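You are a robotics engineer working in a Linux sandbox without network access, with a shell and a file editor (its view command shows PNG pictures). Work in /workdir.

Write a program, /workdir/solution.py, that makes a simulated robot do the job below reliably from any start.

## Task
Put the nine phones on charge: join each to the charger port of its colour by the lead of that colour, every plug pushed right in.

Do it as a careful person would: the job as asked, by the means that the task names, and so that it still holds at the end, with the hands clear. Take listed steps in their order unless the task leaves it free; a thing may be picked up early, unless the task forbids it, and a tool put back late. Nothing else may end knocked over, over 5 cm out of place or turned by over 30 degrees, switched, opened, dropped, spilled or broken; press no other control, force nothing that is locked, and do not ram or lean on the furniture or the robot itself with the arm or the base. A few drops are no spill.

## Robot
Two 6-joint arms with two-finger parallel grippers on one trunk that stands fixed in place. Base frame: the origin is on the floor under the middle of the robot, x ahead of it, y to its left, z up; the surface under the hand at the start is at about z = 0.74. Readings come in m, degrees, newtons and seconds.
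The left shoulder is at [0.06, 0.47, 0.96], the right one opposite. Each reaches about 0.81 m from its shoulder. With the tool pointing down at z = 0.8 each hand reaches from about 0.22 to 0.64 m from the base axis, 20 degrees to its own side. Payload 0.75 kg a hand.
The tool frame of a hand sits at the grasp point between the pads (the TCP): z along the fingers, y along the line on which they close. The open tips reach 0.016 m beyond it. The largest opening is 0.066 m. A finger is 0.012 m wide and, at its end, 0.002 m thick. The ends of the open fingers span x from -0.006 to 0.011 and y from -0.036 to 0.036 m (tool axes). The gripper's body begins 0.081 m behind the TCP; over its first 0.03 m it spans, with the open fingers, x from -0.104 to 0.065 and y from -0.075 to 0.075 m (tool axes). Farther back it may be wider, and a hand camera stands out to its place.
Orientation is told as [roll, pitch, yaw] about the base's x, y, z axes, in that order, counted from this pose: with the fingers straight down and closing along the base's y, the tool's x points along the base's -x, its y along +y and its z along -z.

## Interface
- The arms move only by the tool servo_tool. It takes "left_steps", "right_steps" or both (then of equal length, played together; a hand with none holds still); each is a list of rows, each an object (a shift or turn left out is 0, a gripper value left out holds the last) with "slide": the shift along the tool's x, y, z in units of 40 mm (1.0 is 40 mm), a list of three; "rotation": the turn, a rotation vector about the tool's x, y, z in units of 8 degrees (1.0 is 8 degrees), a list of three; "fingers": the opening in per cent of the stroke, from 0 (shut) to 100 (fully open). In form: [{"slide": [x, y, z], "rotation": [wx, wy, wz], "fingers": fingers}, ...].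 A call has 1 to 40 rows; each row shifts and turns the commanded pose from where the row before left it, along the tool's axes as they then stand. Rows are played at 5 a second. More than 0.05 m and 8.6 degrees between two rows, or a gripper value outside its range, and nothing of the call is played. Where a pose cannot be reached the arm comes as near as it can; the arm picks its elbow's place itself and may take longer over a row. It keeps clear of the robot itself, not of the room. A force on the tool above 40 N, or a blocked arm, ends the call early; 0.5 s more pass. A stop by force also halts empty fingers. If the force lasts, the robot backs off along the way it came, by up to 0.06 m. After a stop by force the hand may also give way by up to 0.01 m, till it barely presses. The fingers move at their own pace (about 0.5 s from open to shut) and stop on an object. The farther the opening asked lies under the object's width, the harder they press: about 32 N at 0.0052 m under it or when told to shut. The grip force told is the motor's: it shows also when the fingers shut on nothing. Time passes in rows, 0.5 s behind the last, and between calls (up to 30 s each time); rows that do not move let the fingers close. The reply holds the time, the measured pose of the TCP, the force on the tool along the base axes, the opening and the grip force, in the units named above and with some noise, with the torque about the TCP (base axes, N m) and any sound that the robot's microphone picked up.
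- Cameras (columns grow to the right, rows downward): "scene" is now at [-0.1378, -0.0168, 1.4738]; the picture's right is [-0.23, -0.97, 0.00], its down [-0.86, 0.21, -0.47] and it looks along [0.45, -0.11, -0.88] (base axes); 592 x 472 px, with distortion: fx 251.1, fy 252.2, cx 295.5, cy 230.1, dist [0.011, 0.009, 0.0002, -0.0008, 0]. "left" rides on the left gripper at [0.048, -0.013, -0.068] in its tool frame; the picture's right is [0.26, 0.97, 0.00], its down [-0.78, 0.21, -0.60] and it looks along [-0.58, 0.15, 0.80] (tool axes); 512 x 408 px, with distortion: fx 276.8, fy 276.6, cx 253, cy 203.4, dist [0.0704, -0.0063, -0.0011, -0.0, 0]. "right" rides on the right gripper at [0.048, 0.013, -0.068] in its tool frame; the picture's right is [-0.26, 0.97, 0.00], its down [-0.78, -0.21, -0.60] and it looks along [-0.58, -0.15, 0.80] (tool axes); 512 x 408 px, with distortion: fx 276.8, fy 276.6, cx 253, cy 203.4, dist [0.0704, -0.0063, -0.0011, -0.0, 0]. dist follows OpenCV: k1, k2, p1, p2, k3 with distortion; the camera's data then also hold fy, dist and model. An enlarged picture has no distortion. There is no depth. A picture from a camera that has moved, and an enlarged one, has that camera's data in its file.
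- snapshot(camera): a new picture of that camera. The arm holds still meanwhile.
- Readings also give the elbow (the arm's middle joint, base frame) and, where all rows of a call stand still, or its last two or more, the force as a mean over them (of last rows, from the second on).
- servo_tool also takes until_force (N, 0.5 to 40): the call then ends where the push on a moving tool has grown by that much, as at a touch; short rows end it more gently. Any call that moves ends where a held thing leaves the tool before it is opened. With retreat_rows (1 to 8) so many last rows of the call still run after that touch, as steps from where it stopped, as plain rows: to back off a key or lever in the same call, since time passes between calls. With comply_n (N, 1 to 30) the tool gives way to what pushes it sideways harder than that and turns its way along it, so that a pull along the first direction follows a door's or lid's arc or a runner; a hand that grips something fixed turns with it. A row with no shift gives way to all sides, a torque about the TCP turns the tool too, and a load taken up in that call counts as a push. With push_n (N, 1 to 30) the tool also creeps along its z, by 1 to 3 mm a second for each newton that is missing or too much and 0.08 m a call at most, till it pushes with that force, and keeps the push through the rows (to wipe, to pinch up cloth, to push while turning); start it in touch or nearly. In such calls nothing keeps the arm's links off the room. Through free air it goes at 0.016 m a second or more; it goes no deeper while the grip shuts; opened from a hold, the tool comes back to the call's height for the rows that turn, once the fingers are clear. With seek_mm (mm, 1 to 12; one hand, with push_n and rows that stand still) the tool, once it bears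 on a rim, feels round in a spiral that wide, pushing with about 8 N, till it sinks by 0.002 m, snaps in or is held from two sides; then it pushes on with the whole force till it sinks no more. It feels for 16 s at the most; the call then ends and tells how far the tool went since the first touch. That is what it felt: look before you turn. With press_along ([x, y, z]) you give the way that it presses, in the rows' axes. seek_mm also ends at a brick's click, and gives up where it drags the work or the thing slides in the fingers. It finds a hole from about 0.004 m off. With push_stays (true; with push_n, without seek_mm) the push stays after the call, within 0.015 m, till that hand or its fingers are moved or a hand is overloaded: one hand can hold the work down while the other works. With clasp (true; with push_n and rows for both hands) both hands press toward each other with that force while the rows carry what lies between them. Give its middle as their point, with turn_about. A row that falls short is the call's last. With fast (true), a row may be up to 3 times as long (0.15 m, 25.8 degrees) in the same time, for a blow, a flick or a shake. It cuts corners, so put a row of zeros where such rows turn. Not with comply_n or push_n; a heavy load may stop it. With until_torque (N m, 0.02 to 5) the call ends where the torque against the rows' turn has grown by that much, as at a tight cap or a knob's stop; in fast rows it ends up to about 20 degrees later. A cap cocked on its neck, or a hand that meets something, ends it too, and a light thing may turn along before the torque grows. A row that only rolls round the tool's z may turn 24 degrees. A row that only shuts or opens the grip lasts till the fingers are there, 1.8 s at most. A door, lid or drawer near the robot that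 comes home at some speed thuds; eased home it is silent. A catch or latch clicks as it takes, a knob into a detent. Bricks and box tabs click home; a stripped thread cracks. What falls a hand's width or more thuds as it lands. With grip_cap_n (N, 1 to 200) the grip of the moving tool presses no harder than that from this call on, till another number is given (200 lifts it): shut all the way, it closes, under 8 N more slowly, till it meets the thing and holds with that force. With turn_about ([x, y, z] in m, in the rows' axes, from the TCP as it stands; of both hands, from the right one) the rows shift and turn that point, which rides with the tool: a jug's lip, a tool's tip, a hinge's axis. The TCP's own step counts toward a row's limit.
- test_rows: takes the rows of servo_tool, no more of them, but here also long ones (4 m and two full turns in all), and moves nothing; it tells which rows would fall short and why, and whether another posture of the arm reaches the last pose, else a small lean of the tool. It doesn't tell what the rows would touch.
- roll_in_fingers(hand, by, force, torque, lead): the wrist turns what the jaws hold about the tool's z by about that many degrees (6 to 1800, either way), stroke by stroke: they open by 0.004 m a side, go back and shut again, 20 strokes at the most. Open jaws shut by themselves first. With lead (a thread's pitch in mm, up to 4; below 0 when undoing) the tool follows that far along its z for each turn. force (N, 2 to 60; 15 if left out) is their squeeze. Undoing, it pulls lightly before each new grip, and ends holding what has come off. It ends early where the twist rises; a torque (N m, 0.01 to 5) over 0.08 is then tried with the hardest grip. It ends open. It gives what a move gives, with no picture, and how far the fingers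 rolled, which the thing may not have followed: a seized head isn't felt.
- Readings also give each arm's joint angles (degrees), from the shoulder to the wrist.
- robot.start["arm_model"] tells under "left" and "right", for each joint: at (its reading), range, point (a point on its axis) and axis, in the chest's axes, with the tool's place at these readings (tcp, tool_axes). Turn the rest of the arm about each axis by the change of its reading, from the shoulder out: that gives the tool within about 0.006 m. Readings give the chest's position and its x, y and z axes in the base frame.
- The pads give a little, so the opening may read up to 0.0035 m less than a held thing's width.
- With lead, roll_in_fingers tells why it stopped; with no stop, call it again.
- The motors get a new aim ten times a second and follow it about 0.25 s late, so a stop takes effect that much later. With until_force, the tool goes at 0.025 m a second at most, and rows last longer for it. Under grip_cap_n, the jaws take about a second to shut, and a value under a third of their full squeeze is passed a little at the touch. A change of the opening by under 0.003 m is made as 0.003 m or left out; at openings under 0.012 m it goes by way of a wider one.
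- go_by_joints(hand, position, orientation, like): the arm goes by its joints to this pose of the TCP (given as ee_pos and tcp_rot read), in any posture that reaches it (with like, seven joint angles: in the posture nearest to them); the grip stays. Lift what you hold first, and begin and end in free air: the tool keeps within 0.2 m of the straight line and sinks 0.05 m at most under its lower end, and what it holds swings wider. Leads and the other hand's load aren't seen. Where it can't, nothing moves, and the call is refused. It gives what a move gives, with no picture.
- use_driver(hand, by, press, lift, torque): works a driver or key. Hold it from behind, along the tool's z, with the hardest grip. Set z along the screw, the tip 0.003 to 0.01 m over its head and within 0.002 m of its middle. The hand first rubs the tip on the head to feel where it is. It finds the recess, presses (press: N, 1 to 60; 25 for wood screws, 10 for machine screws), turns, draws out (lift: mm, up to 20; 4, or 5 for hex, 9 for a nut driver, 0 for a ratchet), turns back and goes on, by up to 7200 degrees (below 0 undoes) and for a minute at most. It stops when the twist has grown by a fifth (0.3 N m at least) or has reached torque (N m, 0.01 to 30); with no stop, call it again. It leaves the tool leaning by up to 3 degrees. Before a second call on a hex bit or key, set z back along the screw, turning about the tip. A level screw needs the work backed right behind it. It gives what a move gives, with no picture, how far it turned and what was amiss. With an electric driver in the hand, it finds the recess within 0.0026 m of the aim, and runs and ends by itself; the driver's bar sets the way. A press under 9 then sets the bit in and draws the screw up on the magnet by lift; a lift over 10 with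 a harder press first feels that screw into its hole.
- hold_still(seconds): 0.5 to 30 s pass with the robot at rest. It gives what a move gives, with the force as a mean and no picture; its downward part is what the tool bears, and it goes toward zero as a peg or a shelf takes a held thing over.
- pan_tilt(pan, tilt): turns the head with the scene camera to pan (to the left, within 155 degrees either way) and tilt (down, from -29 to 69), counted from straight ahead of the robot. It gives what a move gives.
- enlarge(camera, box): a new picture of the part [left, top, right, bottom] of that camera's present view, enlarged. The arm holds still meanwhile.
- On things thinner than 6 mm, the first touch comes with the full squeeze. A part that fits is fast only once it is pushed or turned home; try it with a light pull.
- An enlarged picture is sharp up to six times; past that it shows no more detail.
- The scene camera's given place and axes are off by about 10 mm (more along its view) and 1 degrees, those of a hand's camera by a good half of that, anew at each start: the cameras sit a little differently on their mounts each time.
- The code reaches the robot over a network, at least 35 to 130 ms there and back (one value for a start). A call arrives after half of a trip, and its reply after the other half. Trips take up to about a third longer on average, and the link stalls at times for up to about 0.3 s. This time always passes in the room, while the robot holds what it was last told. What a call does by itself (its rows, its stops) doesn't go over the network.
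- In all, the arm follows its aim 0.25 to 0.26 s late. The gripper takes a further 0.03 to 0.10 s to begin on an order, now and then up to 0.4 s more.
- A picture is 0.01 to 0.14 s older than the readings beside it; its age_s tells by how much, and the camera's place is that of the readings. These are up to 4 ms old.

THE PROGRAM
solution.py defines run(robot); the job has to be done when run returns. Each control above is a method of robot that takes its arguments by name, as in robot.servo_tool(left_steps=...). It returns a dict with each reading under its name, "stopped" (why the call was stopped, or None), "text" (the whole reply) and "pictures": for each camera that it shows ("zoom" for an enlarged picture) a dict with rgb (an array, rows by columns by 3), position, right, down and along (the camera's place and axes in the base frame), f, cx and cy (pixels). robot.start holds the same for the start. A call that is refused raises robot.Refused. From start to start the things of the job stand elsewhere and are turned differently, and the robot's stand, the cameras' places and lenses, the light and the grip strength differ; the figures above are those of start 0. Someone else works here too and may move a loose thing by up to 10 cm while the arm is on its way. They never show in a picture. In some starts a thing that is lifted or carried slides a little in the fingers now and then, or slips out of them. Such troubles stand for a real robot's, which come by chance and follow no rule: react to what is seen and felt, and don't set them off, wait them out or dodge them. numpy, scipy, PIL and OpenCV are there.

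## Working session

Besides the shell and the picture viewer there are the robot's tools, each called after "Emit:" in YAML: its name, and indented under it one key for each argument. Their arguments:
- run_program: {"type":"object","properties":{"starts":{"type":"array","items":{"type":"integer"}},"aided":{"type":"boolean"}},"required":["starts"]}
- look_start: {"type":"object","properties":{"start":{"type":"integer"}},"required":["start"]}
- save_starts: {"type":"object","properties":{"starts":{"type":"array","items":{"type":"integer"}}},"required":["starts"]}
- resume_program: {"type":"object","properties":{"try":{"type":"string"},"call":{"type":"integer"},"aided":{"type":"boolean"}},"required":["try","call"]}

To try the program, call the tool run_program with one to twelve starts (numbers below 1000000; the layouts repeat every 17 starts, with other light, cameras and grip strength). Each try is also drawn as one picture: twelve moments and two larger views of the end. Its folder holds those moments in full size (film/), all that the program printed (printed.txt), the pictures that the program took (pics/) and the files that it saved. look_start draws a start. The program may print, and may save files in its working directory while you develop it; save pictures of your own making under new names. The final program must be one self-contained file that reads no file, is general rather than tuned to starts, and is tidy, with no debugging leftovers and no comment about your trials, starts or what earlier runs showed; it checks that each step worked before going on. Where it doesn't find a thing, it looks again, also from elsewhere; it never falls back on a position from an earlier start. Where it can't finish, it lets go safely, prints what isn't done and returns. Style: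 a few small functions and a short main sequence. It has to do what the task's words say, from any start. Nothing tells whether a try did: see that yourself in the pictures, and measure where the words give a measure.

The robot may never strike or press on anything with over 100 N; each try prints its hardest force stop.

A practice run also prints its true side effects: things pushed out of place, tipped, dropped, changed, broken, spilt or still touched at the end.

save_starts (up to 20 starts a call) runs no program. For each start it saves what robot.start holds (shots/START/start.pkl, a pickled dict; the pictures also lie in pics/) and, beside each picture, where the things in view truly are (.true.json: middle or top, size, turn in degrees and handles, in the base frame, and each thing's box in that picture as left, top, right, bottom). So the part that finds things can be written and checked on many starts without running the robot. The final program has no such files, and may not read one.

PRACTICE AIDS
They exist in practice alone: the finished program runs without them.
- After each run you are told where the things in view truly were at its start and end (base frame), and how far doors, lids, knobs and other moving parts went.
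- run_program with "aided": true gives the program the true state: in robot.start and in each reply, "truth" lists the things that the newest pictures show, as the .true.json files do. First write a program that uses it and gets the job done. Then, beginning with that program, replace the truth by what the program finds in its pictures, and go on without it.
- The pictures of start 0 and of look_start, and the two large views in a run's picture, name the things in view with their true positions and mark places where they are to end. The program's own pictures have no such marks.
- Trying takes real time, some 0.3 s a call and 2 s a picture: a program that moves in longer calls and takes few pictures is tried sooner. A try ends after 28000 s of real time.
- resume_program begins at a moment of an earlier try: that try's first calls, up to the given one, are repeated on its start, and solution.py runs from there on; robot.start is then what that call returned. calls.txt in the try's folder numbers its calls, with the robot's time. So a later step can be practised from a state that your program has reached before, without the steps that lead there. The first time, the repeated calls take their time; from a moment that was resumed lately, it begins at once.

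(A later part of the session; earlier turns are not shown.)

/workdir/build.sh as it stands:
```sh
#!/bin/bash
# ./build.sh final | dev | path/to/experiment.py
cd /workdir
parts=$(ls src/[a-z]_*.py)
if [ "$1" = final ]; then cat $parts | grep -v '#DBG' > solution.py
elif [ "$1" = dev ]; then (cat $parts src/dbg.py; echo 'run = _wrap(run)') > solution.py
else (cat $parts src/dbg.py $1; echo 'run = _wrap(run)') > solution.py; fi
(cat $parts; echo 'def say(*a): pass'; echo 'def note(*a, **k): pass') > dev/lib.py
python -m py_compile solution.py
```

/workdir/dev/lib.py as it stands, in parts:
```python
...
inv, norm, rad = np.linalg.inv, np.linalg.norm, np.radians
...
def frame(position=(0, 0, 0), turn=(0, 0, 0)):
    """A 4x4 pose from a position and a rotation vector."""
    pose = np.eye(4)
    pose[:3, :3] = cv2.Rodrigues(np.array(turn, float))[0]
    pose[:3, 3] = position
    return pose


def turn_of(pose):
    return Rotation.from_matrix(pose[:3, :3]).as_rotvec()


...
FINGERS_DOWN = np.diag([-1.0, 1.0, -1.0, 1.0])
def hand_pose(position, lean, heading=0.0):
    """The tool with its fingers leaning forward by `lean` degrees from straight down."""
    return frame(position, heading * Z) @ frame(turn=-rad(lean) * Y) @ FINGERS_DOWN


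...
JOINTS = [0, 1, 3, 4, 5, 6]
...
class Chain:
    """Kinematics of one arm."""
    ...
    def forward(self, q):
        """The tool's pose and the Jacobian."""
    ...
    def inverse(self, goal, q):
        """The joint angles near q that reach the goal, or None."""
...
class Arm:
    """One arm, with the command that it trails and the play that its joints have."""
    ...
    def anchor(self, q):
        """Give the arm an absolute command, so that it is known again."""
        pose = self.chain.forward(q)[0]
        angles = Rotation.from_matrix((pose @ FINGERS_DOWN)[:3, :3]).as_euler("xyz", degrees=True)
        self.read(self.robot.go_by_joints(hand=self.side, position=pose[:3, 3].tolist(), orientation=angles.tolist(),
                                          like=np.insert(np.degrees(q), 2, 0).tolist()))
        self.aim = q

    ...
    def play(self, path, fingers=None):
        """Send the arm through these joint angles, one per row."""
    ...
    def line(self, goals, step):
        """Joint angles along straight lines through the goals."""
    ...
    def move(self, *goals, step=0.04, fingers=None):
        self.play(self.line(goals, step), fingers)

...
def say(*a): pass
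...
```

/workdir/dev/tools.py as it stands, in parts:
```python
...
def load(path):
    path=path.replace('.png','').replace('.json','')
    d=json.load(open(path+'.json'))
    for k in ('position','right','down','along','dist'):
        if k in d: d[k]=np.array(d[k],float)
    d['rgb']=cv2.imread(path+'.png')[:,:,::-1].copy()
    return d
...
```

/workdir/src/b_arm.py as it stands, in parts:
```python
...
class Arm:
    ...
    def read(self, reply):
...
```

```bash
cd /workdir; cat runs/013_start17/log.txt
```

```text
22 left 0 -5.2  4.0 -12.4 | -0.3  2.4 -8.4 | -1.6  3.0 -5.4 |  0.2  1.7 -0.5 | -0.7 -0.3 -2.2 | -0.7  0.3 -2.4 | -0.4  0.1 -2.4
29 left 0 -0.8  1.7 -1.5 |  0.4 -2.4  3.1 |  1.2  0.4 -2.0 | -0.1  2.5 -2.5 | -0.4  0.0 -0.2 |  0.5 -0.3 -0.8 |  1.0 -0.4 -0.6
36 left 0 -0.2  0.5 -0.6 | -0.2 -0.8 -0.1 | -0.6  0.3 -0.2 | -0.0 -0.5  0.1 |  0.5  0.4  0.3 |  0.2  0.8  0.4 |  0.6  0.2 -0.2
43 left 0 -0.1  0.8 -0.3 |  0.0  1.2 -0.3 |  0.1  0.5 -0.3 |  0.4 -0.1  0.0 | -0.9 -1.1 -0.3 | -0.1  0.2 -0.3 |  0.2 -0.0 -0.2
50 left 0  1.2 -0.8  2.4 | -0.6 -0.2  0.9 | -0.5  0.5 -0.2 | -0.6  0.4 -0.9 | -0.1 -0.3 -0.9 | -0.2  0.2  0.2 |  0.2 -0.0  0.3
50 [ 0.32 -0.63 -0.3  -0.16  0.16  0.12] [-0.2  -2.05 -0.77 -0.38 -0.05 -0.14]
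57 left 3 -0.2 -1.3  1.1 |  1.6 -0.6  1.0 |  0.9  0.6  0.3 | -0.0  0.4  0.1 | -0.2 -0.9  0.7 |  0.9 -0.5  0.5 |  0.8 -0.4  0.5
64 left 3 -1.8  0.6 -1.5 | -1.1  2.0 -1.4 | -0.1  1.2 -0.3 | -0.1  0.1 -0.2 |  0.4 -0.7  2.1 | -2.4 -0.0 -1.1 | -2.1 -0.2 -0.7
71 left 3  1.6  1.0  0.4 |  1.0  0.6  1.7 |  0.7 -0.0  1.0 | -1.6 -0.1 -0.6 |  0.9 -0.2 -0.1 |  0.7 -0.0  0.2 |  0.7 -0.1  0.3
78 left 3 -1.6 -0.4 -1.7 | -0.0 -0.5  0.3 |  0.2  0.3  0.1 |  0.3 -0.2  0.2 |  0.2  0.2  1.9 | -0.9 -0.1 -2.0 | -0.7 -0.4 -1.6
85 left 3  0.2 -2.5 -0.4 |  0.8  1.2  0.5 |  0.3  1.3  0.7 | -0.9 -0.2 -0.8 | -0.4  0.8  1.0 | -0.1 -1.0 -0.4 |  0.2 -1.3 -0.2
85 [ 0.25 -0.51 -0.17 -0.18 -0.07  0.33] [-0.26 -2.07 -0.86 -0.23  0.07 -0.3 ]
93 left 0  0.2  1.5 -0.3 |  0.6 -0.3  0.6 |  0.4 -0.4 -0.4 |  0.2 -0.6  1.2 | -0.3  0.0 -0.3 | -0.3 -0.2 -1.3 |  0.4  0.0 -1.3
100 left 0  0.9 -1.9  0.4 | -0.7 -0.5  0.7 | -0.9  0.6  0.4 |  0.3 -0.1 -0.7 | -0.4  0.4  0.4 |  0.3  0.1  0.0 |  1.1  0.3  0.3
107 left 0  1.3 -0.3  1.3 | -0.1 -0.5  0.2 | -0.5  1.3 -0.3 |  0.7 -0.1 -0.3 | -1.0 -0.2  0.1 | -0.3  0.2  0.0 |  0.2 -0.0  0.1
114 left 0  0.6  0.0 -0.9 |  0.0  0.2  0.4 |  1.0 -0.7  0.8 |  0.7 -0.6 -0.6 | -0.6  0.3 -0.4 |  0.2  0.5  0.5 |  0.6  0.4  0.6
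121 left 0 -0.1 -0.8 -0.2 | -1.1  0.6  0.3 |  0.4 -0.0  0.1 |  0.4 -0.1 -0.4 | -0.8 -0.4 -0.2 | -0.7  0.2 -0.7 | -0.3 -0.2 -0.6
121 [ 0.28 -0.62  0.03  0.   -0.11  0.22] [-0.29 -2.13 -0.83 -0.19 -0.05 -0.3 ]
128 left 3 -0.7 -1.0  0.4 |  0.6  1.0 -0.2 | -0.7  0.1 -0.4 | -0.2  1.1 -0.3 | -1.1  0.9  0.0 |  2.1 -1.2  0.0 |  2.0 -1.3  0.0
135 left 3  0.9 -1.7 -0.2 |  0.0  0.9 -0.0 |  0.1  0.8  0.1 |  0.2  0.4  0.4 | -0.6 -1.0 -0.8 | -0.6  1.7 -0.2 | -0.6  1.4  0.1
142 left 3 -1.3 -0.0 -1.0 |  1.3 -1.6  2.4 | -0.1 -0.1 -0.1 | -0.2  0.3 -0.1 | -1.5  1.9 -1.7 |  0.5 -0.8 -0.3 |  0.5 -0.8  0.0
149 left 3 -0.0 -1.5  2.4 | -0.5 -0.4  0.7 | -0.6  1.0 -0.2 | -0.1 -0.1 -2.3 |  1.4  0.2  1.7 | -1.4  0.2 -0.7 | -1.0 -0.1 -0.2
156 left 3  1.7 -0.3  0.6 |  1.6 -0.6  0.7 |  0.6  0.8  0.0 |  0.9 -0.6  0.6 | -1.0 -0.8 -0.7 | -2.6  0.1 -1.9 | -2.3  0.0 -1.5
156 [ 0.25 -0.56 -0.17 -0.07  0.12 -0.04] [-0.27 -2.08 -1.01 -0.19  0.14 -0.17]
165 right 0 -2.1 -2.3 -5.1 | -0.6  0.0 -1.8 | -1.1 -0.4 -0.2 | -0.6 -2.3 -7.3 | -0.8 -0.8 -1.0 | -1.4 -0.9 -2.3 | -0.7 -0.1 -2.2
172 right 0 -0.4 -2.0 -0.2 | -0.1 -0.3 -0.6 | -0.5 -0.5 -1.0 |  0.5  0.0  0.2 | -0.1  0.5  0.1 | -0.1 -0.6 -0.1 |  0.6  0.0 -0.0
179 right 0 -1.7 -0.8 -0.7 | -0.3  0.9  0.2 | -0.4 -1.6 -0.5 |  0.3 -0.7 -0.0 | -1.3 -0.1 -0.7 | -0.3  0.1 -0.4 |  0.6  0.1 -0.3
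186 right 0  2.2  2.1  0.4 | -0.1  0.5  0.3 | -0.5 -0.5 -0.9 |  0.2 -0.7 -0.3 | -0.6 -1.0  0.1 | -0.6 -0.7 -0.2 | -0.2 -0.4 -0.4
193 right 0 -0.3  2.2  0.8 | -0.7 -0.6 -1.1 | -0.2  0.9 -0.3 |  0.2  0.4  0.7 |  0.7 -0.6  0.6 | -0.4 -0.5 -0.8 |  0.1 -0.1 -0.6
193 [ 0.14 -0.41 -0.03 -0.33 -0.01 -0.31] [-0.26 -1.74 -0.84  0.26 -0.15  0.19]
200 right 3  1.5  2.1  0.6 | -0.7 -0.6  0.4 | -0.2 -0.3  0.1 |  0.1 -0.3  0.3 | -0.1 -1.0  0.2 |  0.6 -0.6 -0.2 |  0.6 -0.4  0.0
207 right 3 -0.2  0.8  0.1 |  0.1  0.2  0.2 | -1.2 -1.5 -1.3 | -0.1  0.6  0.2 | -0.4 -0.5 -0.5 | -0.6 -0.4  0.1 | -0.4 -0.1  0.4
214 right 3 -1.0  1.1 -0.1 | -0.5  0.4 -0.1 |  1.0 -0.4  0.6 |  1.4  0.6  0.6 | -0.7  0.8 -0.3 |  1.3  0.4  0.3 |  1.3  0.4  0.4
221 right 3  2.1  1.7  1.3 | -0.3  0.3  0.2 | -0.5  0.4  0.1 | -0.2  0.5  0.2 |  0.2 -2.7 -0.3 | -0.5 -1.0 -0.8 | -0.5 -0.9 -0.7
228 right 3  0.7 -0.6 -0.9 | -0.6 -1.0 -0.2 | -0.2 -1.0 -0.2 | -0.4 -0.8 -0.2 | -0.9 -1.2 -0.5 |  1.1  1.7 -0.0 |  1.2  1.8  0.1
228 [ 0.34 -0.39 -0.06 -0.04  0.01  0.32] [-0.26 -1.68 -0.98  0.07  0.1  -0.47]
228 real 236 cpu 1
```

```bash
cd /workdir; cat > dev/a2.py <<'E'
import pickle, numpy as np
np.set_printoptions(precision=2,suppress=True,linewidth=200)
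d=pickle.load(open('/workdir/runs/013_start17/log.pkl','rb'))
P=[e for e in d['log'] if e['tag']=='play' and len(e['path'])<=4 and e['side']=='left']
print('cmd-q0 / moved, per joint')
for e in P[:32]:
    c=np.degrees(e['path'][0]-e['q0']); m=np.degrees(e['q']-e['q0'])
    print(e['call'],len(e['path']),' | '.join('%5.2f %5.2f'%(a,b) for a,b in zip(c,m)))
E
python dev/a2.py
```

```text
cmd-q0 / moved, per joint
7 4  1.72  7.42 | -4.07 -11.84 |  5.17 21.73 | -1.49 -10.86 | -7.76 -31.74 |  1.72 12.57
9 4  3.34 14.93 | -4.34 -6.60 |  6.04 19.73 | -7.49 -62.47 | -8.26 -19.46 |  9.61 73.62
16 1  0.63  0.47 |  1.14  1.60 | -2.98 -1.87 |  1.13  1.05 |  1.64  1.32 | -1.86 -1.44
17 1 -0.52 -0.22 | -2.11  0.02 | -1.47 -0.71 | -0.82 -0.51 | -0.00  0.14 |  0.04 -0.10
18 1  0.26 -0.03 | -2.84 -0.71 |  0.70  0.65 |  0.37  0.30 | -0.48 -0.31 |  0.78  0.70
19 1  0.34  0.07 | -2.36 -0.24 | -1.28 -0.46 | -0.48 -0.33 |  0.48  0.58 | -0.93 -0.60
20 1 -0.60 -0.24 |  0.02  0.31 | -1.33 -0.24 |  0.49  0.14 | -0.57 -0.86 | -0.73 -0.27
21 1 -0.70 -0.35 | -0.11  0.24 | -1.82 -0.47 |  0.72  0.30 |  0.61  0.08 | -1.02 -0.36
23 1  0.31  0.06 | -4.38 -2.26 |  3.47  3.57 | -0.56 -0.52 | -2.33 -2.38 |  2.78  2.62
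24 1 -0.37  0.01 | -2.13 -0.10 | -1.53 -0.90 |  0.54  0.86 | -0.02  0.32 | -0.21 -0.33
25 1 -0.40 -0.26 | -0.23  0.35 |  0.60  0.45 | -0.78 -0.35 | -0.62 -0.61 |  0.44  0.09
26 1  0.48  0.20 | -2.31 -0.04 |  0.26  0.28 | -0.67 -0.58 |  0.58  0.53 |  0.46  0.43
27 1 -0.48 -0.23 | -0.46  0.05 | -1.44 -0.64 |  0.34  0.52 | -0.35 -0.17 | -1.36 -1.26
28 1 -0.57 -0.39 | -0.26  0.40 | -1.31 -0.66 | -0.04  0.23 | -0.18 -0.08 | -0.07 -0.43
30 1  1.34  1.07 | -0.13  0.55 | -2.08 -1.39 | -0.08  0.19 |  2.73  2.71 | -0.74 -0.59
31 1  0.03  0.08 | -2.26 -0.04 | -0.34  0.03 | -0.21 -0.22 | -0.23 -0.29 | -0.03  0.05
32 1 -0.28 -0.03 | -2.23 -0.04 | -0.73  0.02 | -0.08  0.23 |  0.23  0.28 | -0.03 -0.29
33 1 -0.28 -0.04 | -0.64 -0.00 | -0.79 -0.03 | -0.21 -0.05 | -0.10 -0.26 |  0.45  0.43
34 1 -0.55 -0.38 | -0.35  0.21 | -1.31 -0.47 | -0.11  0.16 |  0.20  0.12 | -0.76 -0.55
35 1 -0.41 -0.28 | -0.24  0.20 | -1.44 -0.42 | -0.07  0.14 |  0.22  0.09 | -0.73 -0.35
37 1  1.23  0.88 | -2.89 -0.68 |  2.46  2.39 | -1.81 -1.28 | -0.79 -0.72 |  2.42  1.96
38 1  0.41  0.07 | -1.35 -0.17 |  0.11  0.55 | -0.78 -0.90 | -0.19 -0.53 |  0.74  0.70
39 1  0.09  0.02 | -0.32  0.13 | -1.45 -0.30 |  0.31  0.24 |  0.45  0.21 | -0.62 -0.32
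40 1  0.09 -0.00 | -0.43  0.05 | -1.28 -0.17 |  0.29  0.09 |  0.35  0.04 | -0.09 -0.03
41 1 -0.45 -0.19 | -0.23  0.36 | -1.64 -0.77 |  0.53  0.68 |  0.43  0.33 | -0.76 -0.56
42 1 -0.64 -0.49 | -0.41  0.22 | -1.22 -0.51 | -0.13  0.48 |  0.12  0.12 | -0.60 -0.72
44 1  0.46  0.11 | -4.11 -2.12 |  2.22  2.52 | -0.90 -0.80 | -2.20 -2.46 |  0.61  0.49
45 1  0.37  0.07 | -0.39  0.05 | -0.80  0.09 |  0.27  0.43 |  0.34  0.18 |  0.07  0.15
46 1 -0.21 -0.04 | -0.33  0.14 | -0.96 -0.06 | -0.30  0.06 |  0.18  0.13 | -0.15 -0.04
47 1  0.07  0.04 | -0.44  0.13 | -0.93 -0.09 | -0.46 -0.05 |  0.08  0.09 |  0.03  0.08
48 1 -0.51 -0.30 | -0.38  0.34 | -1.32 -0.64 | -0.03  0.11 | -0.09 -0.02 | -0.78 -0.63
49 1 -0.54 -0.34 | -0.60  0.02 | -1.08 -0.29 |  0.07  0.24 | -0.10 -0.04 | -0.72 -0.58
```

```bash
cd /workdir; cat > dev/a2.py <<'E'
import pickle, numpy as np, cv2
from lib import *
np.set_printoptions(precision=3,suppress=True,linewidth=200)
d=pickle.load(open('/workdir/runs/013_start17/log.pkl','rb'))
R=[e['r'] for e in d['log'] if e['tag']=='reply'][30:130]
for k in ('right_ee_pos','right_tcp_rot','right_joint angles','right_contact_force','right_elbow'):
    a=np.array([r[k] for r in R]); print(k,np.std(np.diff(a,axis=0),axis=0)/2**.5*(1000 if 'pos' in k or 'elbow' in k else 1))
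print([r['right_tcp_rot'] for r in R[:8]])
C=Chain(d['start'],'left')
R=[e['r'] for e in d['log'] if e['tag']=='reply']
D=[]
for r in R[20:75]:
    q=rad(r['left_joint angles'])[JOINTS]; T=C.forward(q)[0]
    P=frame(r['left_ee_pos'],Rotation.from_euler('xyz',r['left_tcp_rot'],degrees=True).as_rotvec())@FINGERS_DOWN
    D.append(np.r_[(P-T)[:3,3]*1000,np.degrees(turn_of(P@inv(T))),np.degrees(C.inverse(P,q)-q)])
D=np.array(D); print(D.mean(0)); print(D.std(0))
im=np.full((700,1500,3),255,'u1')
byc={e['call']:e['r'] for e in d['log'] if e['tag']=='reply'}
P=[e for e in d['log'] if e['tag']=='play' and e['call']>16 and len(e['path'])<=4 and e['side']=='left' and e['call']<156]
for j in range(6):
    ox,oy=250+500*(j%3),175+350*(j//3)
    for t in range(-4,5): cv2.line(im,(ox+t*60,oy-170),(ox+t*60,oy+170),(0,0,0) if t==0 else (210,210,210)); 
    for t in range(-2,3): cv2.line(im,(ox-245,oy+t*60),(ox+245,oy+t*60),(0,0,0) if t==0 else (210,210,210))
    for e in P:
        q0=np.array(byc[e['call']-1]['left_joint angles'])[JOINTS]; q1=np.array(byc[e['call']]['left_joint angles'])[JOINTS]
        c=np.degrees(e['path'][0][j])-q0[j]; m=q1[j]-q0[j]; s=60 if j in(1,2) else 120
        cv2.circle(im,(int(ox+(c+(1.3 if j==1 else 0))*s),int(oy-m*s)),3,(255,0,0) if len(e['path'])==1 else (0,0,255),-1)
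cv2.imwrite('/workdir/tmp/a.png',im)
E
cd dev; python a2.py
```

```text
right_ee_pos [0.014 0.02  0.026]
right_tcp_rot [0.   0.   0.01]
right_joint angles [0.007 0.    0.    0.    0.    0.    0.01 ]
right_contact_force [0.541 0.456 0.485]
right_elbow [0. 0. 0.]
[[-0.1, -24.1, 0.1], [-0.1, -24.1, 0.1], [-0.1, -24.1, 0.1], [-0.1, -24.1, 0.1], [-0.1, -24.1, 0.1], [-0.1, -24.1, 0.1], [-0.1, -24.1, 0.1], [-0.1, -24.1, 0.1]]
[-0.196  0.09   0.084 -0.002  0.004 -0.017  0.01  -0.043  0.065 -0.007 -0.022  0.009]
[0.246 0.276 0.365 0.061 0.051 0.046 0.031 0.041 0.047 0.067 0.058 0.059]
```

View /workdir/tmp/a.png

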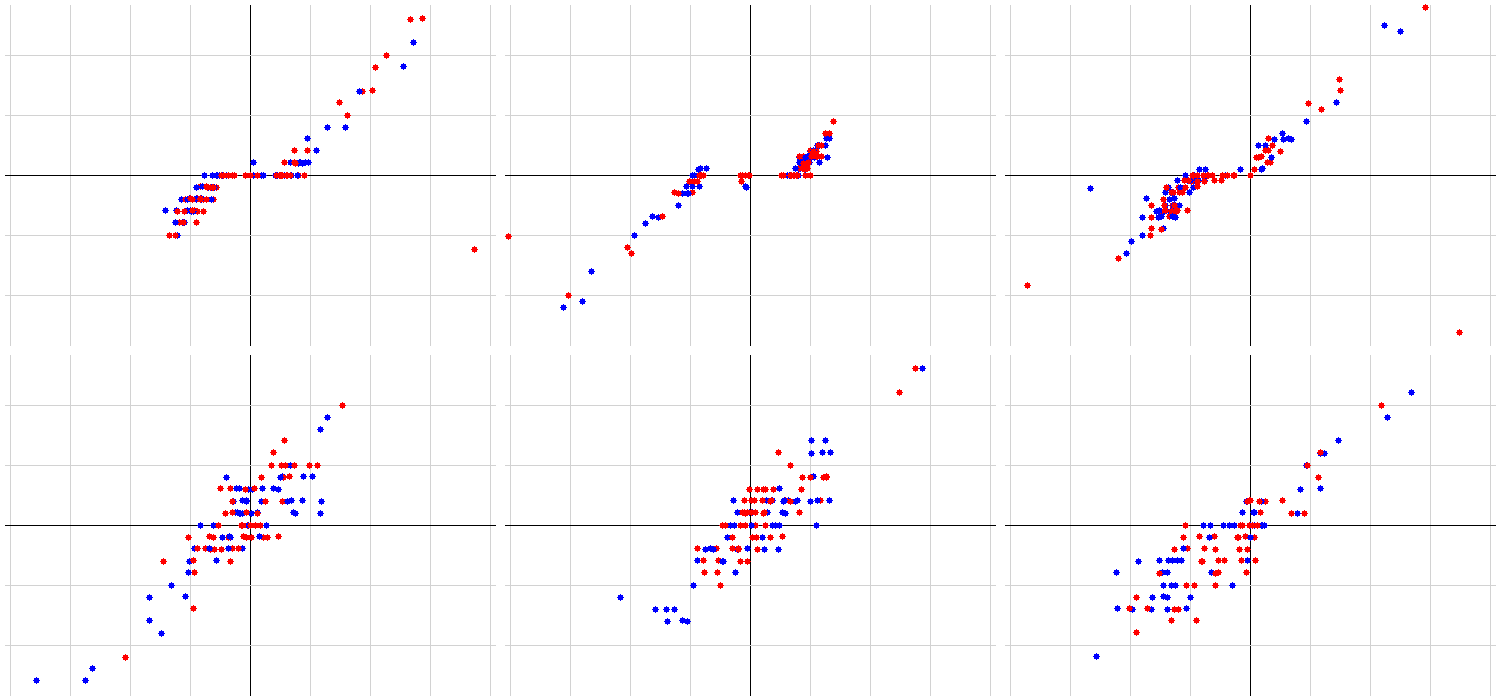

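```bash
cd /workdir; cat > dev/a2.py <<'E'
import pickle, numpy as np, cv2
from lib import *
np.set_printoptions(precision=2,suppress=True,linewidth=200)
d=pickle.load(open('/workdir/runs/013_start17/log.pkl','rb'))
C=Chain(d['start'],'left')
byc={e['call']:e['r'] for e in d['log'] if e['tag']=='reply'}
P=[e for e in d['log'] if e['tag']=='play' and e['side']=='left']
for a,e in zip(P,P[1:]):
    if 86<e['call']<121:
        dc=np.degrees(e['path'][-1]-a['path'][-1]); res=np.degrees(e['path'][-1]-e['q']); r=byc[e['call']]
        J=C.forward(e['q'])[1]; tau=-J.T@np.r_[r['left_contact_force'],r['left_moment']]
        print(e['call'],' | '.join('%5.2f %5.2f %5.2f'%v for v in zip(dc,np.degrees(e['q']-e['q0']),res)), tau[3:])
E
cd dev; python a2.py
```

```text
87  0.51  0.25  0.33 | -1.85 -0.16 -2.04 | -0.56  0.07 -0.99 | -1.06 -1.24 -0.05 | -0.59 -0.45  0.01 |  1.02  1.12  0.16 [-0.15  0.06  0.  ]
88  0.06  0.12  0.28 |  1.56  0.05 -0.53 | -0.09 -0.20 -0.88 |  0.05 -0.08  0.08 | -0.04 -0.08  0.05 | -0.64 -0.06 -0.42 [-0.15 -1.36 -0.1 ]
89 -0.57 -0.05 -0.24 | -1.53 -0.01 -2.05 |  0.79  0.24 -0.34 |  0.18  0.05  0.20 | -0.06 -0.44  0.43 |  0.33  0.08 -0.17 [0.18 1.75 0.02]
90  0.55 -0.01  0.33 |  0.76 -0.12 -1.17 | -0.74 -0.23 -0.85 |  0.14  0.49 -0.14 | -0.03  0.38  0.02 | -0.41 -0.32 -0.25 [-0.24 -0.91 -0.04]
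91 -0.78 -0.27 -0.19 |  1.13  0.48 -0.52 | -0.61 -0.60 -0.87 |  0.06  0.33 -0.41 |  0.19  0.21 -0.00 | -0.42 -0.61 -0.06 [-0.36 -1.34 -0.04]
92 -0.21 -0.19 -0.21 |  0.37  0.49 -0.64 | -0.66 -0.60 -0.92 |  0.21 -0.03 -0.17 |  0.14  0.02  0.12 | -0.35 -0.09 -0.31 [-0.49 -1.65 -0.08]
94  0.85  0.47  0.25 | -2.56 -1.00 -2.20 |  1.80  0.85  0.01 |  0.01 -0.02 -0.09 |  1.22  1.33  0.22 | -0.28 -0.24 -0.32 [ 0.2   1.62 -0.01]
95 -0.52  0.01 -0.28 | -0.11 -0.38 -1.92 |  0.21  0.60 -0.39 | -0.02 -0.13  0.03 |  0.10 -0.19  0.51 |  0.28  0.18 -0.23 [0.22 1.81 0.03]
96 -0.05 -0.05 -0.27 |  1.55  0.02 -0.39 | -0.82 -0.04 -1.17 |  0.04  0.11 -0.05 |  0.23  0.31  0.43 | -0.32 -0.23 -0.32 [-0.24 -1.25 -0.07]
97 -0.01 -0.06 -0.22 |  0.15  0.35 -0.60 | -0.19 -0.41 -0.94 | -0.05  0.19 -0.29 | -0.20  0.07  0.16 |  0.27 -0.22  0.16 [-0.42 -1.49 -0.07]
98 -0.22 -0.24 -0.19 |  0.27  0.12 -0.45 | -0.55 -0.46 -1.03 |  0.29  0.27 -0.26 |  0.34  0.18  0.31 | -0.77 -0.52 -0.09 [-0.24 -1.55 -0.01]
99 -0.22 -0.25 -0.17 |  0.44  0.57 -0.58 | -0.69 -0.92 -0.80 |  0.09  0.20 -0.38 | -0.12  0.28 -0.09 | -0.34 -0.48  0.06 [-0.35 -1.62  0.  ]
101  0.65  0.28  0.23 | -2.41 -0.87 -2.13 |  2.14  1.17  0.16 |  0.10 -0.03  0.01 | -1.06 -0.62 -0.41 |  0.48  0.20  0.35 [0.39 1.67 0.08]
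102 -0.45  0.02 -0.25 | -0.09 -0.18 -2.04 |  0.32  0.56 -0.07 |  0.15  0.04  0.12 | -0.32 -0.62 -0.10 | -0.20  0.20 -0.05 [0.21 1.62 0.07]
103 -0.05 -0.17 -0.12 |  1.54 -0.04 -0.46 | -0.89  0.03 -0.99 |  0.12  0.46 -0.21 |  0.62  0.31  0.21 |  0.20  0.02  0.13 [-0.36 -1.3  -0.02]
104  0.47  0.06  0.28 |  0.06  0.24 -0.64 | -0.08 -0.35 -0.72 | -0.22 -0.19 -0.25 | -0.50 -0.02 -0.27 |  0.02  0.08  0.07 [-0.12 -1.63  0.  ]
105 -0.64 -0.14 -0.23 |  0.26  0.03 -0.42 | -0.49 -0.11 -1.10 |  0.27  0.10 -0.07 |  0.28 -0.22  0.22 | -0.74 -0.57 -0.10 [-0.32 -1.51 -0.06]
106 -0.30 -0.30 -0.23 |  0.50  0.58 -0.50 | -0.88 -1.09 -0.90 |  0.29  0.43 -0.22 |  0.40  0.67 -0.04 | -0.56 -0.40 -0.26 [-0.41 -1.35 -0.05]
108  0.99  0.39  0.37 | -1.86 -0.33 -2.08 |  1.19  0.63 -0.26 | -0.41 -0.43 -0.09 | -0.43 -0.76  0.32 |  1.43  0.85  0.24 [0.23 1.56 0.  ]
109  0.07  0.05  0.39 | -0.02 -0.20 -1.90 | -0.89  0.07 -1.22 |  0.04  0.02 -0.07 |  0.28  0.18  0.42 | -0.21  0.07 -0.04 [-0.1  -0.17  0.05]
110  0.03  0.08  0.34 |  1.58  0.39 -0.71 | -0.20 -0.85 -0.57 |  0.08  0.20 -0.20 |  0.26  0.88 -0.19 |  0.07 -0.06  0.09 [-0.19 -1.56  0.02]
111 -0.59 -0.03 -0.22 | -1.46  0.02 -2.19 |  0.94  0.27  0.10 | -0.02 -0.04 -0.18 | -0.16 -0.39  0.05 | -0.06 -0.16  0.19 [0.15 1.54 0.01]
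112 -0.25 -0.20 -0.27 |  1.68  0.07 -0.58 | -1.20 -0.13 -0.98 |  0.21 -0.03  0.06 | -0.05 -0.08  0.08 | -0.80 -0.17 -0.44 [-0.28 -1.53 -0.04]
113 -0.28 -0.28 -0.26 |  0.42  0.33 -0.48 | -0.83 -0.70 -1.12 |  0.41  0.05  0.41 |  0.23  0.10  0.21 | -0.66 -0.40 -0.69 [-0.31 -1.43 -0.04]
115  1.14  0.70  0.20 | -3.32 -1.53 -2.32 |  4.48  3.11  0.36 | -1.86 -1.38 -0.11 | -2.41 -1.86 -0.38 |  3.08  2.26  0.21 [0.29 1.48 0.01]
116 -0.61 -0.19 -0.22 | -0.14 -0.53 -1.94 |  0.25  0.86 -0.25 |  0.45  0.09  0.25 | -0.32 -0.86  0.16 | -0.39 -0.12 -0.07 [0.13 1.44 0.03]
117  0.51  0.01  0.27 |  1.75  0.46 -0.65 | -1.31 -0.84 -0.72 | -0.18  0.21 -0.14 |  0.40  0.78 -0.22 | -0.12  0.07 -0.25 [-0.23 -1.7  -0.01]
118  0.02  0.00  0.28 | -1.52  0.00 -2.17 |  0.96  0.15  0.09 | -0.23 -0.15 -0.22 | -0.12 -0.26 -0.08 |  0.07 -0.00 -0.18 [ 0.26  1.61 -0.02]
119 -0.75 -0.17 -0.30 |  1.79  0.23 -0.61 | -1.37 -0.50 -0.79 |  0.66  0.41  0.03 |  0.01  0.15 -0.23 | -0.93 -0.80 -0.31 [-0.37 -1.58 -0.05]
120 -0.29 -0.30 -0.30 |  0.37  0.38 -0.62 | -0.63 -0.56 -0.85 |  0.11  0.19 -0.04 |  0.15  0.07 -0.15 | -0.32 -0.37 -0.26 [-0.27 -1.39 -0.04]
```

```bash
cd /workdir; cat > dev/a2.py <<'E'
import pickle, numpy as np, cv2
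from lib import *
np.set_printoptions(precision=2,suppress=True,linewidth=200)
d=pickle.load(open('/workdir/runs/013_start17/log.pkl','rb'))
C=Chain(d['start'],'left')
P=[e for e in d['log'] if e['tag']=='play' and e['side']=='left']
A=[];B=[];E=[]
for a,e in zip(P,P[1:]):
    if len(e['path'])==1 and len(a['path'])==1:
        dc=np.degrees(e['path'][-1]-a['path'][-1]); res=np.degrees(e['path'][-1]-e['q']); r0=np.degrees(a['path'][-1]-e['q0']); mv=np.degrees(e['q']-e['q0'])
        A.append(np.r_[dc,r0[3:],1]); B.append(res[3:])
        if (np.abs(mv[:3])>.1).all():
            band=np.where(mv>0,[.28,-.55,-.1,.05,.05,.15],[-.24,-2.05,-.9,-.05,-.05,-.15]); J=C.forward(e['q'])[1]
            x=J@rad(res-band); y=J@rad(dc); print(e['call'],'err',x[:3]*1000,np.degrees(x[3:]),'step',y[:3]*1000,np.degrees(y[3:]))
A=np.array(A);B=np.array(B); k=np.linalg.lstsq(A,B,rcond=None)[0]; print(k.T,B.std(0),(B-A@k).std(0),len(A))
E
cd dev; python a2.py
cat > /workdir/dev/e8.py <<'E'
def run(robot):
    L = Arm(robot, 'left')
    L.move(hand_pose([0.42, 0.10, 0.86], 30)); L.anchor(L.aim)
    def show(tag, q0):
        say(tag, L.reply['time'], 'moved', np.degrees(L.q - q0), 'res', np.degrees(L.aim - L.q))
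    for k in range(6):
        q0 = L.q; L.play([L.aim]); show('zero', q0)
    for j in (4, 3):
        for d in [.15]*6 + [-.15]*8:
            q0 = L.q; L.play([L.aim + rad(d)*np.eye(6)[j]]); show('row%d' % j, q0)
    for d in [.3]*7 + [-.3]*8:
        q0 = L.q; L.play([L.aim + rad(d)*np.eye(6)[1]]); show('row1', q0)
    for d in [0, 0] + [.15]*5 + [-.15]*6:
        q0 = L.q; L.anchor(L.aim + rad(d)*np.eye(6)[4]); show('gbj4', q0)
    for d in [.3]*7 + [-.3]*8:
        q0 = L.q; L.anchor(L.aim + rad(d)*np.eye(6)[1]); show('gbj1', q0)
E
cd /workdir; ./build.sh dev/e8.py
```

```text
20 err [ 0.33  1.54 -1.94] [0.37 0.3  0.2 ] step [  3.47   6.23 -18.32] [0.88 1.26 0.66]
21 err [ 0.93  0.44 -0.13] [0.3  0.2  0.11] step [ 3.57 -0.15  1.59] [-0.08  0.01  0.21]
25 err [-0.69  0.83 -0.56] [ 0.28 -0.14 -0.13] step [ -5.65   9.84 -22.68] [ 2.33  1.3  -0.11]
28 err [-0.37  0.6   0.17] [-0.04 -0.14  0.19] step [3.31 0.   0.11] [-0.3  -0.04  0.44]
30 err [0.34 0.86 0.51] [ 0.19 -0.19 -0.18] step [-8.54 -6.02  1.68] [ 2.23  0.12 -0.77]
34 err [-0.    0.05  0.22] [ 0.24 -0.19 -0.29] step [ 3.38 -0.01  0.11] [ 0.18 -0.09 -0.33]
35 err [-0.02 -0.63 -0.1 ] [ 0.3  -0.17 -0.42] step [ 2.68 -0.27 -0.22] [ 0.06  0.02 -0.03]
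37 err [0.2  0.15 1.19] [ 0.05 -0.33 -0.08] step [-13.18   0.17   6.56] [-0.6  -0.71 -0.3 ]
41 err [0.53 0.46 0.47] [ 0.14 -0.13 -0.1 ] step [ 4.48  1.64 -0.02] [0.07 0.11 0.19]
42 err [0.26 0.21 0.6 ] [ 0.21 -0.41 -0.27] step [3.53 1.06 0.14] [ 0.06 -0.08  0.03]
44 err [ 0.02 -0.32  0.48] [ 0.18 -0.07  0.02] step [-7.12 -4.54 18.48] [-2.46 -0.79 -1.43]
48 err [-0.23  0.55  0.75] [ 0.1  -0.11 -0.14] step [4.48 1.04 0.33] [-0.13  0.08  0.09]
91 err [0.45 0.1  0.06] [ 0.25 -0.25 -0.22] step [ 5.09  5.47 -7.2 ] [0.66 0.5  0.54]
92 err [ 0.16 -0.03  1.  ] [ 0.14 -0.12 -0.19] step [ 2.88 -0.21  0.03] [-0.05 -0.03  0.08]
94 err [-0.31  1.02  0.67] [ 0.21  0.03 -0.07] step [-10.85   1.35  12.37] [ 0.56  0.02 -0.54]
98 err [ 0.37  0.41 -0.03] [ 0.35 -0.08 -0.03] step [2.1  0.61 0.1 ] [ 0.26  0.14 -0.16]
99 err [ 0.22 -0.13  0.23] [ 0.12 -0.26 -0.16] step [ 3.55 -0.83 -0.15] [-0.14 -0.18 -0.08]
101 err [-0.32  0.15 -0.6 ] [-0.29  0.    0.09] step [-8.23 -2.84 10.73] [-1.3  -0.65 -0.65]
106 err [ 0.47 -0.01 -0.13] [ 0.2  -0.16 -0.28] step [ 3.57  0.47 -0.16] [0.14 0.08 0.12]
108 err [-0.22 -0.13  0.97] [0.13 0.01 0.14] step [-6.79 -6.   11.23] [-1.23 -0.94 -0.14]
113 err [ 0.06 -0.47  0.1 ] [ 0.06  0.18 -0.2 ] step [ 3.42 -0.22  0.31] [-0.04  0.04  0.01]
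115 err [-0.65  1.12  0.16] [-0.12 -0.04 -0.05] step [-14.54  -0.77   8.53] [-1.45 -1.29 -0.51]
116 err [-0.21 -0.14 -0.53] [-0.04  0.18  0.25] step [ 2.07  4.02 -0.29] [-0.26  0.18  0.36]
119 err [ 0.32 -0.03  0.15] [-0.08 -0.1  -0.22] step [ 6.55  1.81 -9.35] [0.34 0.69 0.28]
120 err [0.6  0.04 0.66] [-0.05 -0.17 -0.17] step [3.37 0.68 0.  ] [ 0.03 -0.06  0.14]
[[ 0.05 -0.01  0.04  0.32 -0.06 -0.02  0.44 -0.18 -0.02 -0.07]
 [-0.14  0.01  0.08  0.12  0.16  0.05 -0.13  0.33 -0.02  0.02]
 [-0.11 -0.03 -0.05 -0.05  0.03  0.29 -0.21 -0.03  0.42 -0.06]] [0.21 0.22 0.24] [0.17 0.19 0.16] 58
```

Emit:
run_program:
  starts: [17]

```text
start 17: the program ran to its end; ended at 62 s after 79 calls; force stops 0; side effects: none; picture: runs/014_start17/film.png
truly, at the start (base frame, m): red charging lead middle [0.26, 0.075, 0.742]; red large plug middle [0.326, 0.123, 0.744], turned -69.0 degrees; red small plug middle [0.34, 0.083, 0.743], turned -69.0 degrees; blue charging lead middle [0.572, -0.361, 0.742]; blue large plug middle [0.65, -0.335, 0.744], turned -86.0 degrees; blue small plug middle [0.651, -0.377, 0.743], turned -86.0 degrees; yellow charging lead middle [0.312, 0.298, 0.742]; yellow large plug middle [0.392, 0.316, 0.744], turned -93.0 degrees; yellow small plug middle [0.388, 0.274, 0.743], turned -92.0 degrees; green charging lead middle [0.425, -0.475, 0.742]; green large plug middle [0.497, -0.435, 0.744], turned -76.0 degrees; green small plug middle [0.505, -0.476, 0.743], turned -76.0 degrees; pink charging lead middle [0.272, -0.255, 0.742]; pink large plug middle [0.347, -0.224, 0.744], turned -82.0 degrees; pink small plug middle [0.351, -0.266, 0.743], turned -82.0 degrees; orange charging lead middle [0.615, 0.234, 0.742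]
truly, at the end (base frame, m): red charging lead middle [0.26, 0.075, 0.742]; red large plug middle [0.326, 0.123, 0.744], turned -69.0 degrees; red small plug middle [0.34, 0.083, 0.743], turned -69.0 degrees; blue charging lead middle [0.572, -0.361, 0.742]; blue large plug middle [0.65, -0.335, 0.744], turned -86.0 degrees; blue small plug middle [0.651, -0.377, 0.743], turned -86.0 degrees; yellow charging lead middle [0.312, 0.298, 0.742]; yellow large plug middle [0.392, 0.316, 0.744], turned -93.0 degrees; yellow small plug middle [0.388, 0.274, 0.743], turned -92.0 degrees; green charging lead middle [0.425, -0.475, 0.742]; green large plug middle [0.497, -0.435, 0.744], turned -76.0 degrees; green small plug middle [0.505, -0.476, 0.743], turned -76.0 degrees; pink charging lead middle [0.272, -0.255, 0.742]; pink large plug middle [0.347, -0.224, 0.744], turned -82.0 degrees; pink small plug middle [0.351, -0.266, 0.743], turned -82.0 degrees; orange charging lead middle [0.615, 0.234, 0.742]
```

```bash
cd /workdir; cat runs/014_start17/log.txt
```

```text
3 zero 3.5 moved [-0.03 -0.03  0.1  -0.02 -0.12 -0.07] res [-0.24 -0.22 -0.62  0.28  0.43 -0.23]
4 zero 4.3 moved [-0.01  0.01  0.03 -0.02 -0.04  0.03] res [-0.23 -0.22 -0.66  0.3   0.46 -0.25]
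5 zero 5.0 moved [ 0.    0.1  -0.15 -0.    0.14 -0.02] res [-0.23 -0.32 -0.51  0.3   0.32 -0.23]
6 zero 5.8 moved [-0.04 -0.    0.01  0.14 -0.   -0.13] res [-0.2  -0.31 -0.52  0.16  0.33 -0.11]
7 zero 6.7 moved [-0.01 -0.    0.03 -0.01 -0.02  0.01] res [-0.19 -0.31 -0.55  0.18  0.35 -0.12]
8 zero 7.4 moved [ 0.01  0.05 -0.03  0.05  0.26  0.07] res [-0.2  -0.36 -0.52  0.12  0.09 -0.19]
9 row4 8.2 moved [-0.01 -0.    0.03 -0.01 -0.02  0.01] res [-0.2  -0.36 -0.55  0.14  0.27 -0.2 ]
10 row4 8.9 moved [ 0.01  0.01 -0.03  0.11  0.19  0.01] res [-0.2  -0.37 -0.51  0.03  0.22 -0.21]
11 row4 9.7 moved [-0.01 -0.    0.03 -0.01 -0.02  0.01] res [-0.2  -0.36 -0.54  0.05  0.4  -0.22]
12 row4 10.5 moved [-0.02  0.15  0.08  0.02  0.7  -0.03] res [-0.18 -0.52 -0.62  0.02 -0.15 -0.19]
13 row4 11.2 moved [ 0.01  0.01 -0.02  0.    0.01 -0.  ] res [-0.18 -0.53 -0.6   0.02 -0.01 -0.19]
14 row4 12.0 moved [-0.01  0.02 -0.01 -0.   -0.01 -0.  ] res [-0.17 -0.55 -0.58  0.02  0.15 -0.19]
15 row4 12.8 moved [0. 0. 0. 0. 0. 0.] res [-0.17 -0.55 -0.58  0.02  0.   -0.19]
16 row4 13.5 moved [ 0.02  0.04 -0.05 -0.03  0.11  0.03] res [-0.19 -0.59 -0.53  0.05 -0.26 -0.22]
17 row4 14.3 moved [-0.01 -0.03  0.03 -0.05 -0.33  0.03] res [-0.18 -0.57 -0.56  0.1  -0.09 -0.25]
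18 row4 15.1 moved [-0.    0.01  0.   -0.01 -0.01  0.01] res [-0.18 -0.58 -0.57  0.11 -0.23 -0.26]
19 row4 15.8 moved [-0.   -0.   -0.05  0.09 -0.16 -0.08] res [-0.18 -0.58 -0.52  0.02 -0.22 -0.17]
20 row4 16.8 moved [-0.01  0.05 -0.02  0.01 -0.13 -0.  ] res [-0.17 -0.62 -0.5   0.   -0.24 -0.17]
21 row4 17.5 moved [ 0.    0.04 -0.05  0.04 -0.09 -0.03] res [-0.17 -0.66 -0.45 -0.03 -0.3  -0.14]
22 row4 18.3 moved [ 0.01 -0.03  0.09 -0.11 -0.26  0.11] res [-0.18 -0.63 -0.54  0.08 -0.19 -0.25]
23 row3 19.1 moved [-0.01  0.03 -0.06  0.02  0.01 -0.03] res [-0.17 -0.67 -0.49  0.21 -0.21 -0.22]
24 row3 19.8 moved [-0.   -0.03  0.04  0.6  -0.07 -0.17] res [-0.16 -0.63 -0.52 -0.24 -0.14 -0.05]
25 row3 20.6 moved [-0.01  0.02 -0.06  0.16  0.04 -0.14] res [-0.15 -0.66 -0.46 -0.25 -0.18  0.09]
26 row3 21.3 moved [ 0.01 -0.02  0.07 -0.08 -0.35  0.09] res [-0.16 -0.64 -0.54 -0.02  0.17  0.  ]
27 row3 22.1 moved [-0.01 -0.    0.03 -0.01 -0.02  0.01] res [-0.15 -0.63 -0.57  0.14  0.19 -0.01]
28 row3 22.9 moved [0.01 0.01 0.01 0.53 0.12 0.08] res [-0.16 -0.65 -0.57 -0.24  0.08 -0.09]
29 row3 23.6 moved [ 0.    0.04 -0.05 -0.03  0.1   0.02] res [-0.16 -0.68 -0.53 -0.36 -0.03 -0.1 ]
30 row3 24.4 moved [0. 0. 0. 0. 0. 0.] res [-0.16 -0.68 -0.53 -0.51 -0.03 -0.1 ]
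31 row3 25.1 moved [-0.01 -0.01  0.02 -0.   -0.01  0.  ] res [-0.16 -0.67 -0.55 -0.66 -0.01 -0.1 ]
32 row3 25.9 moved [-0.04  0.03 -0.01 -0.68 -0.24 -0.06] res [-0.12 -0.71 -0.54 -0.13  0.22 -0.04]
33 row3 26.7 moved [ 0.01 -0.    0.01 -0.03  0.1   0.04] res [-0.13 -0.7  -0.55 -0.24  0.12 -0.08]
34 row3 27.4 moved [-0.02  0.01  0.01 -0.06  0.13 -0.06] res [-0.12 -0.71 -0.55 -0.34 -0.01 -0.03]
35 row3 28.2 moved [ 0.03  0.05 -0.08 -0.01  0.14  0.02] res [-0.14 -0.76 -0.47 -0.48 -0.15 -0.04]
36 row3 28.9 moved [-0.01  0.01 -0.02  0.01  0.   -0.02] res [-0.13 -0.77 -0.46 -0.63 -0.15 -0.03]
37 row1 29.7 moved [-0.04 -0.07  0.12 -0.19 -0.44 -0.14] res [-0.1  -0.39 -0.57 -0.44  0.29  0.11]
38 row1 30.5 moved [ 0.    0.39  0.03 -0.11  0.14 -0.01] res [-0.1  -0.48 -0.6  -0.32  0.14  0.12]
39 row1 31.2 moved [ 0.01  0.14 -0.05 -0.2  -0.09  0.02] res [-0.11 -0.32 -0.55 -0.13  0.23  0.11]
40 row1 32.0 moved [-0.03  0.67 -0.07 -0.06  0.41  0.17] res [-0.09 -0.69 -0.49 -0.06 -0.18 -0.06]
41 row1 32.8 moved [ 0.02  0.12  0.03  0.19 -0.07 -0.07] res [-0.1  -0.51 -0.51 -0.25 -0.11  0.  ]
42 row1 33.5 moved [ 0.02  0.18 -0.01 -0.09 -0.18  0.06] res [-0.12 -0.39 -0.51 -0.16  0.07 -0.06]
43 row1 34.3 moved [-0.05  0.31  0.04  0.07 -0.25 -0.13] res [-0.08 -0.4  -0.54 -0.23  0.32  0.07]
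44 row1 35.0 moved [ 0.    0.05 -0.01  0.04  0.23  0.08] res [-0.08 -0.75 -0.54 -0.27  0.09 -0.  ]
45 row1 35.8 moved [-0.01  0.01 -0.02  0.03  0.37 -0.12] res [-0.07 -1.06 -0.51 -0.3  -0.28  0.12]
46 row1 36.6 moved [ 0.04 -0.01  0.03 -0.09 -0.21  0.11] res [-0.11 -1.35 -0.54 -0.21 -0.07  0.01]
47 row1 37.3 moved [ 0.   -0.01 -0.03  0.15  0.1  -0.03] res [-0.11 -1.64 -0.52 -0.36 -0.16  0.04]
48 row1 38.1 moved [-0.03 -0.   -0.06  0.03  0.04 -0.24] res [-0.09 -1.94 -0.46 -0.38 -0.21  0.29]
49 row1 38.9 moved [-0.02 -0.26 -0.01 -0.01 -0.13  0.06] res [-0.07 -1.97 -0.45 -0.37 -0.08  0.23]
50 row1 39.6 moved [ 0.02 -0.33  0.03  0.15 -0.11 -0.11] res [-0.09 -1.94 -0.48 -0.52  0.03  0.34]
51 row1 40.5 moved [-0.04 -0.22 -0.04 -0.02  0.27 -0.12] res [-0.05 -2.02 -0.45 -0.5  -0.24  0.46]
52 gbj4 41.2 moved [ 0.01 -0.07 -0.06  0.02 -0.16  0.04] res [-0.06 -1.95 -0.39 -0.52 -0.08  0.43]
53 gbj4 42.0 moved [-0.    0.01 -0.04  0.02  0.03 -0.03] res [-0.05 -1.96 -0.35 -0.54 -0.1   0.46]
54 gbj4 42.8 moved [-0.03 -0.14  0.06 -0.   -0.21  0.03] res [-0.03 -1.83 -0.4  -0.54  0.26  0.43]
55 gbj4 43.6 moved [-0.02 -0.01  0.    0.01  0.   -0.03] res [-0.01 -1.81 -0.41 -0.55  0.41  0.45]
56 gbj4 44.3 moved [ 0.04 -0.04  0.02 -0.71  0.47  0.8 ] res [-0.04 -1.77 -0.43  0.16  0.09 -0.35]
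57 gbj4 45.1 moved [-0.01 -0.02  0.02  0.   -0.   -0.01] res [-0.04 -1.75 -0.45  0.16  0.24 -0.34]
58 gbj4 45.9 moved [ 0.02 -0.05  0.07 -0.14  0.38  0.13] res [-0.06 -1.7  -0.52  0.29  0.01 -0.47]
59 gbj4 46.6 moved [ 0.01 -0.02  0.01  0.    0.01  0.  ] res [-0.07 -1.68 -0.53  0.29 -0.15 -0.47]
60 gbj4 47.4 moved [-0.03 -0.   -0.05  0.34 -0.07 -0.55] res [-0.04 -1.68 -0.48 -0.05 -0.23  0.08]
61 gbj4 48.1 moved [ 0.04  0.    0.01 -0.16  0.03  0.25] res [-0.08 -1.69 -0.49  0.11 -0.42 -0.16]
62 gbj4 48.9 moved [-0.03 -0.   -0.01  0.54 -0.28 -0.17] res [-0.05 -1.69 -0.48 -0.43 -0.28  0.  ]
63 gbj4 49.6 moved [-0.02 -0.01 -0.04 -0.27 -0.43 -0.01] res [-0.03 -1.68 -0.44 -0.16 -0.01  0.01]
64 gbj4 50.4 moved [ 0.03 -0.02  0.05 -0.16 -0.03  0.16] res [-0.06 -1.66 -0.49 -0.   -0.12 -0.15]
65 gbj1 51.2 moved [-0.01 -0.04  0.04 -0.06 -0.27 -0.05] res [-0.05 -1.32 -0.53  0.06  0.14 -0.09]
66 gbj1 52.0 moved [ 0.01 -0.01  0.02  0.12  0.06  0.01] res [-0.06 -1.01 -0.55 -0.06  0.08 -0.11]
67 gbj1 52.8 moved [ 0.    0.02 -0.06  0.05 -0.07 -0.05] res [-0.06 -0.73 -0.49 -0.11  0.15 -0.05]
68 gbj1 53.5 moved [ 0.    0.02 -0.01  0.12  0.06  0.01] res [-0.06 -0.45 -0.48 -0.23  0.08 -0.06]
69 gbj1 54.3 moved [-0.01  0.34  0.05 -0.08  0.11  0.03] res [-0.05 -0.49 -0.53 -0.15 -0.03 -0.09]
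70 gbj1 55.1 moved [-0.01  0.22  0.   -0.18 -0.03  0.12] res [-0.04 -0.41 -0.53  0.03  0.01 -0.2 ]
71 gbj1 55.9 moved [-0.02  0.25 -0.02  0.09 -0.01 -0.08] res [-0.02 -0.36 -0.51 -0.07  0.01 -0.12]
72 gbj1 56.6 moved [ 0.04  0.02 -0.04  0.21  0.32 -0.04] res [-0.06 -0.68 -0.48 -0.28 -0.31 -0.08]
73 gbj1 57.4 moved [-0.02  0.03 -0.01 -0.35 -0.38 -0.1 ] res [-0.04 -1.   -0.47  0.08  0.07  0.02]
74 gbj1 58.2 moved [ 0.01  0.01 -0.03  0.11  0.19  0.  ] res [-0.05 -1.32 -0.44 -0.03 -0.12  0.01]
75 gbj1 59.0 moved [-0.   -0.02  0.    0.06 -0.14  0.03] res [-0.05 -1.6  -0.44 -0.09  0.02 -0.02]
76 gbj1 59.7 moved [-0.01 -0.05  0.02  0.2   0.35 -0.17] res [-0.04 -1.85 -0.46 -0.29 -0.33  0.15]
77 gbj1 60.5 moved [ 0.04 -0.08 -0.05  0.09  0.07  0.01] res [-0.07 -2.07 -0.41 -0.38 -0.4   0.14]
78 gbj1 61.3 moved [-0.01 -0.42  0.02 -0.32 -0.18  0.25] res [-0.06 -1.96 -0.43 -0.06 -0.22 -0.11]
79 gbj1 62.0 moved [-0.01 -0.37  0.01  0.04 -0.05  0.  ] res [-0.05 -1.88 -0.44 -0.09 -0.17 -0.11]
79 real 56 cpu 0
```

```bash
cd /workdir; cat > dev/e8.py <<'E'
def run(robot):
    L = Arm(robot, 'left'); R = Arm(robot, 'right')
    L.move(hand_pose([0.42, 0.10, 0.86], 30)); L.anchor(L.aim)
    def series(tag, f, n):
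        out = []
        for k in range(n):
            f(); out.append(np.degrees(L.aim - L.q))
        out = np.array(out)
        say(tag, L.reply['time'])
        for j in (3, 4, 5): say('   ', ' '.join('%5.2f' % v for v in out[:, j]))
    series('hold', lambda: L.read(robot.hold_still(seconds=0.7)), 12)
    series('zero', lambda: L.read(robot.servo_tool(left_steps=[{}])), 12)
    series('other', lambda: L.read(robot.servo_tool(right_steps=[{}])), 12)
    series('zero8', lambda: L.read(robot.servo_tool(left_steps=[{}]*8)), 8)
    series('play', lambda: L.play([L.aim]), 12)
    series('hold', lambda: L.read(robot.hold_still(seconds=0.7)), 12)
    series('shut', lambda: L.read(robot.servo_tool(left_steps=[{'fingers':0}])), 12)
    L.move(hand_pose([0.36, 0.45, 1.05], 25))
    series('park', lambda: L.play([L.aim]), 12)
E
./build.sh dev/e8.py
```

```text
(no output)
```

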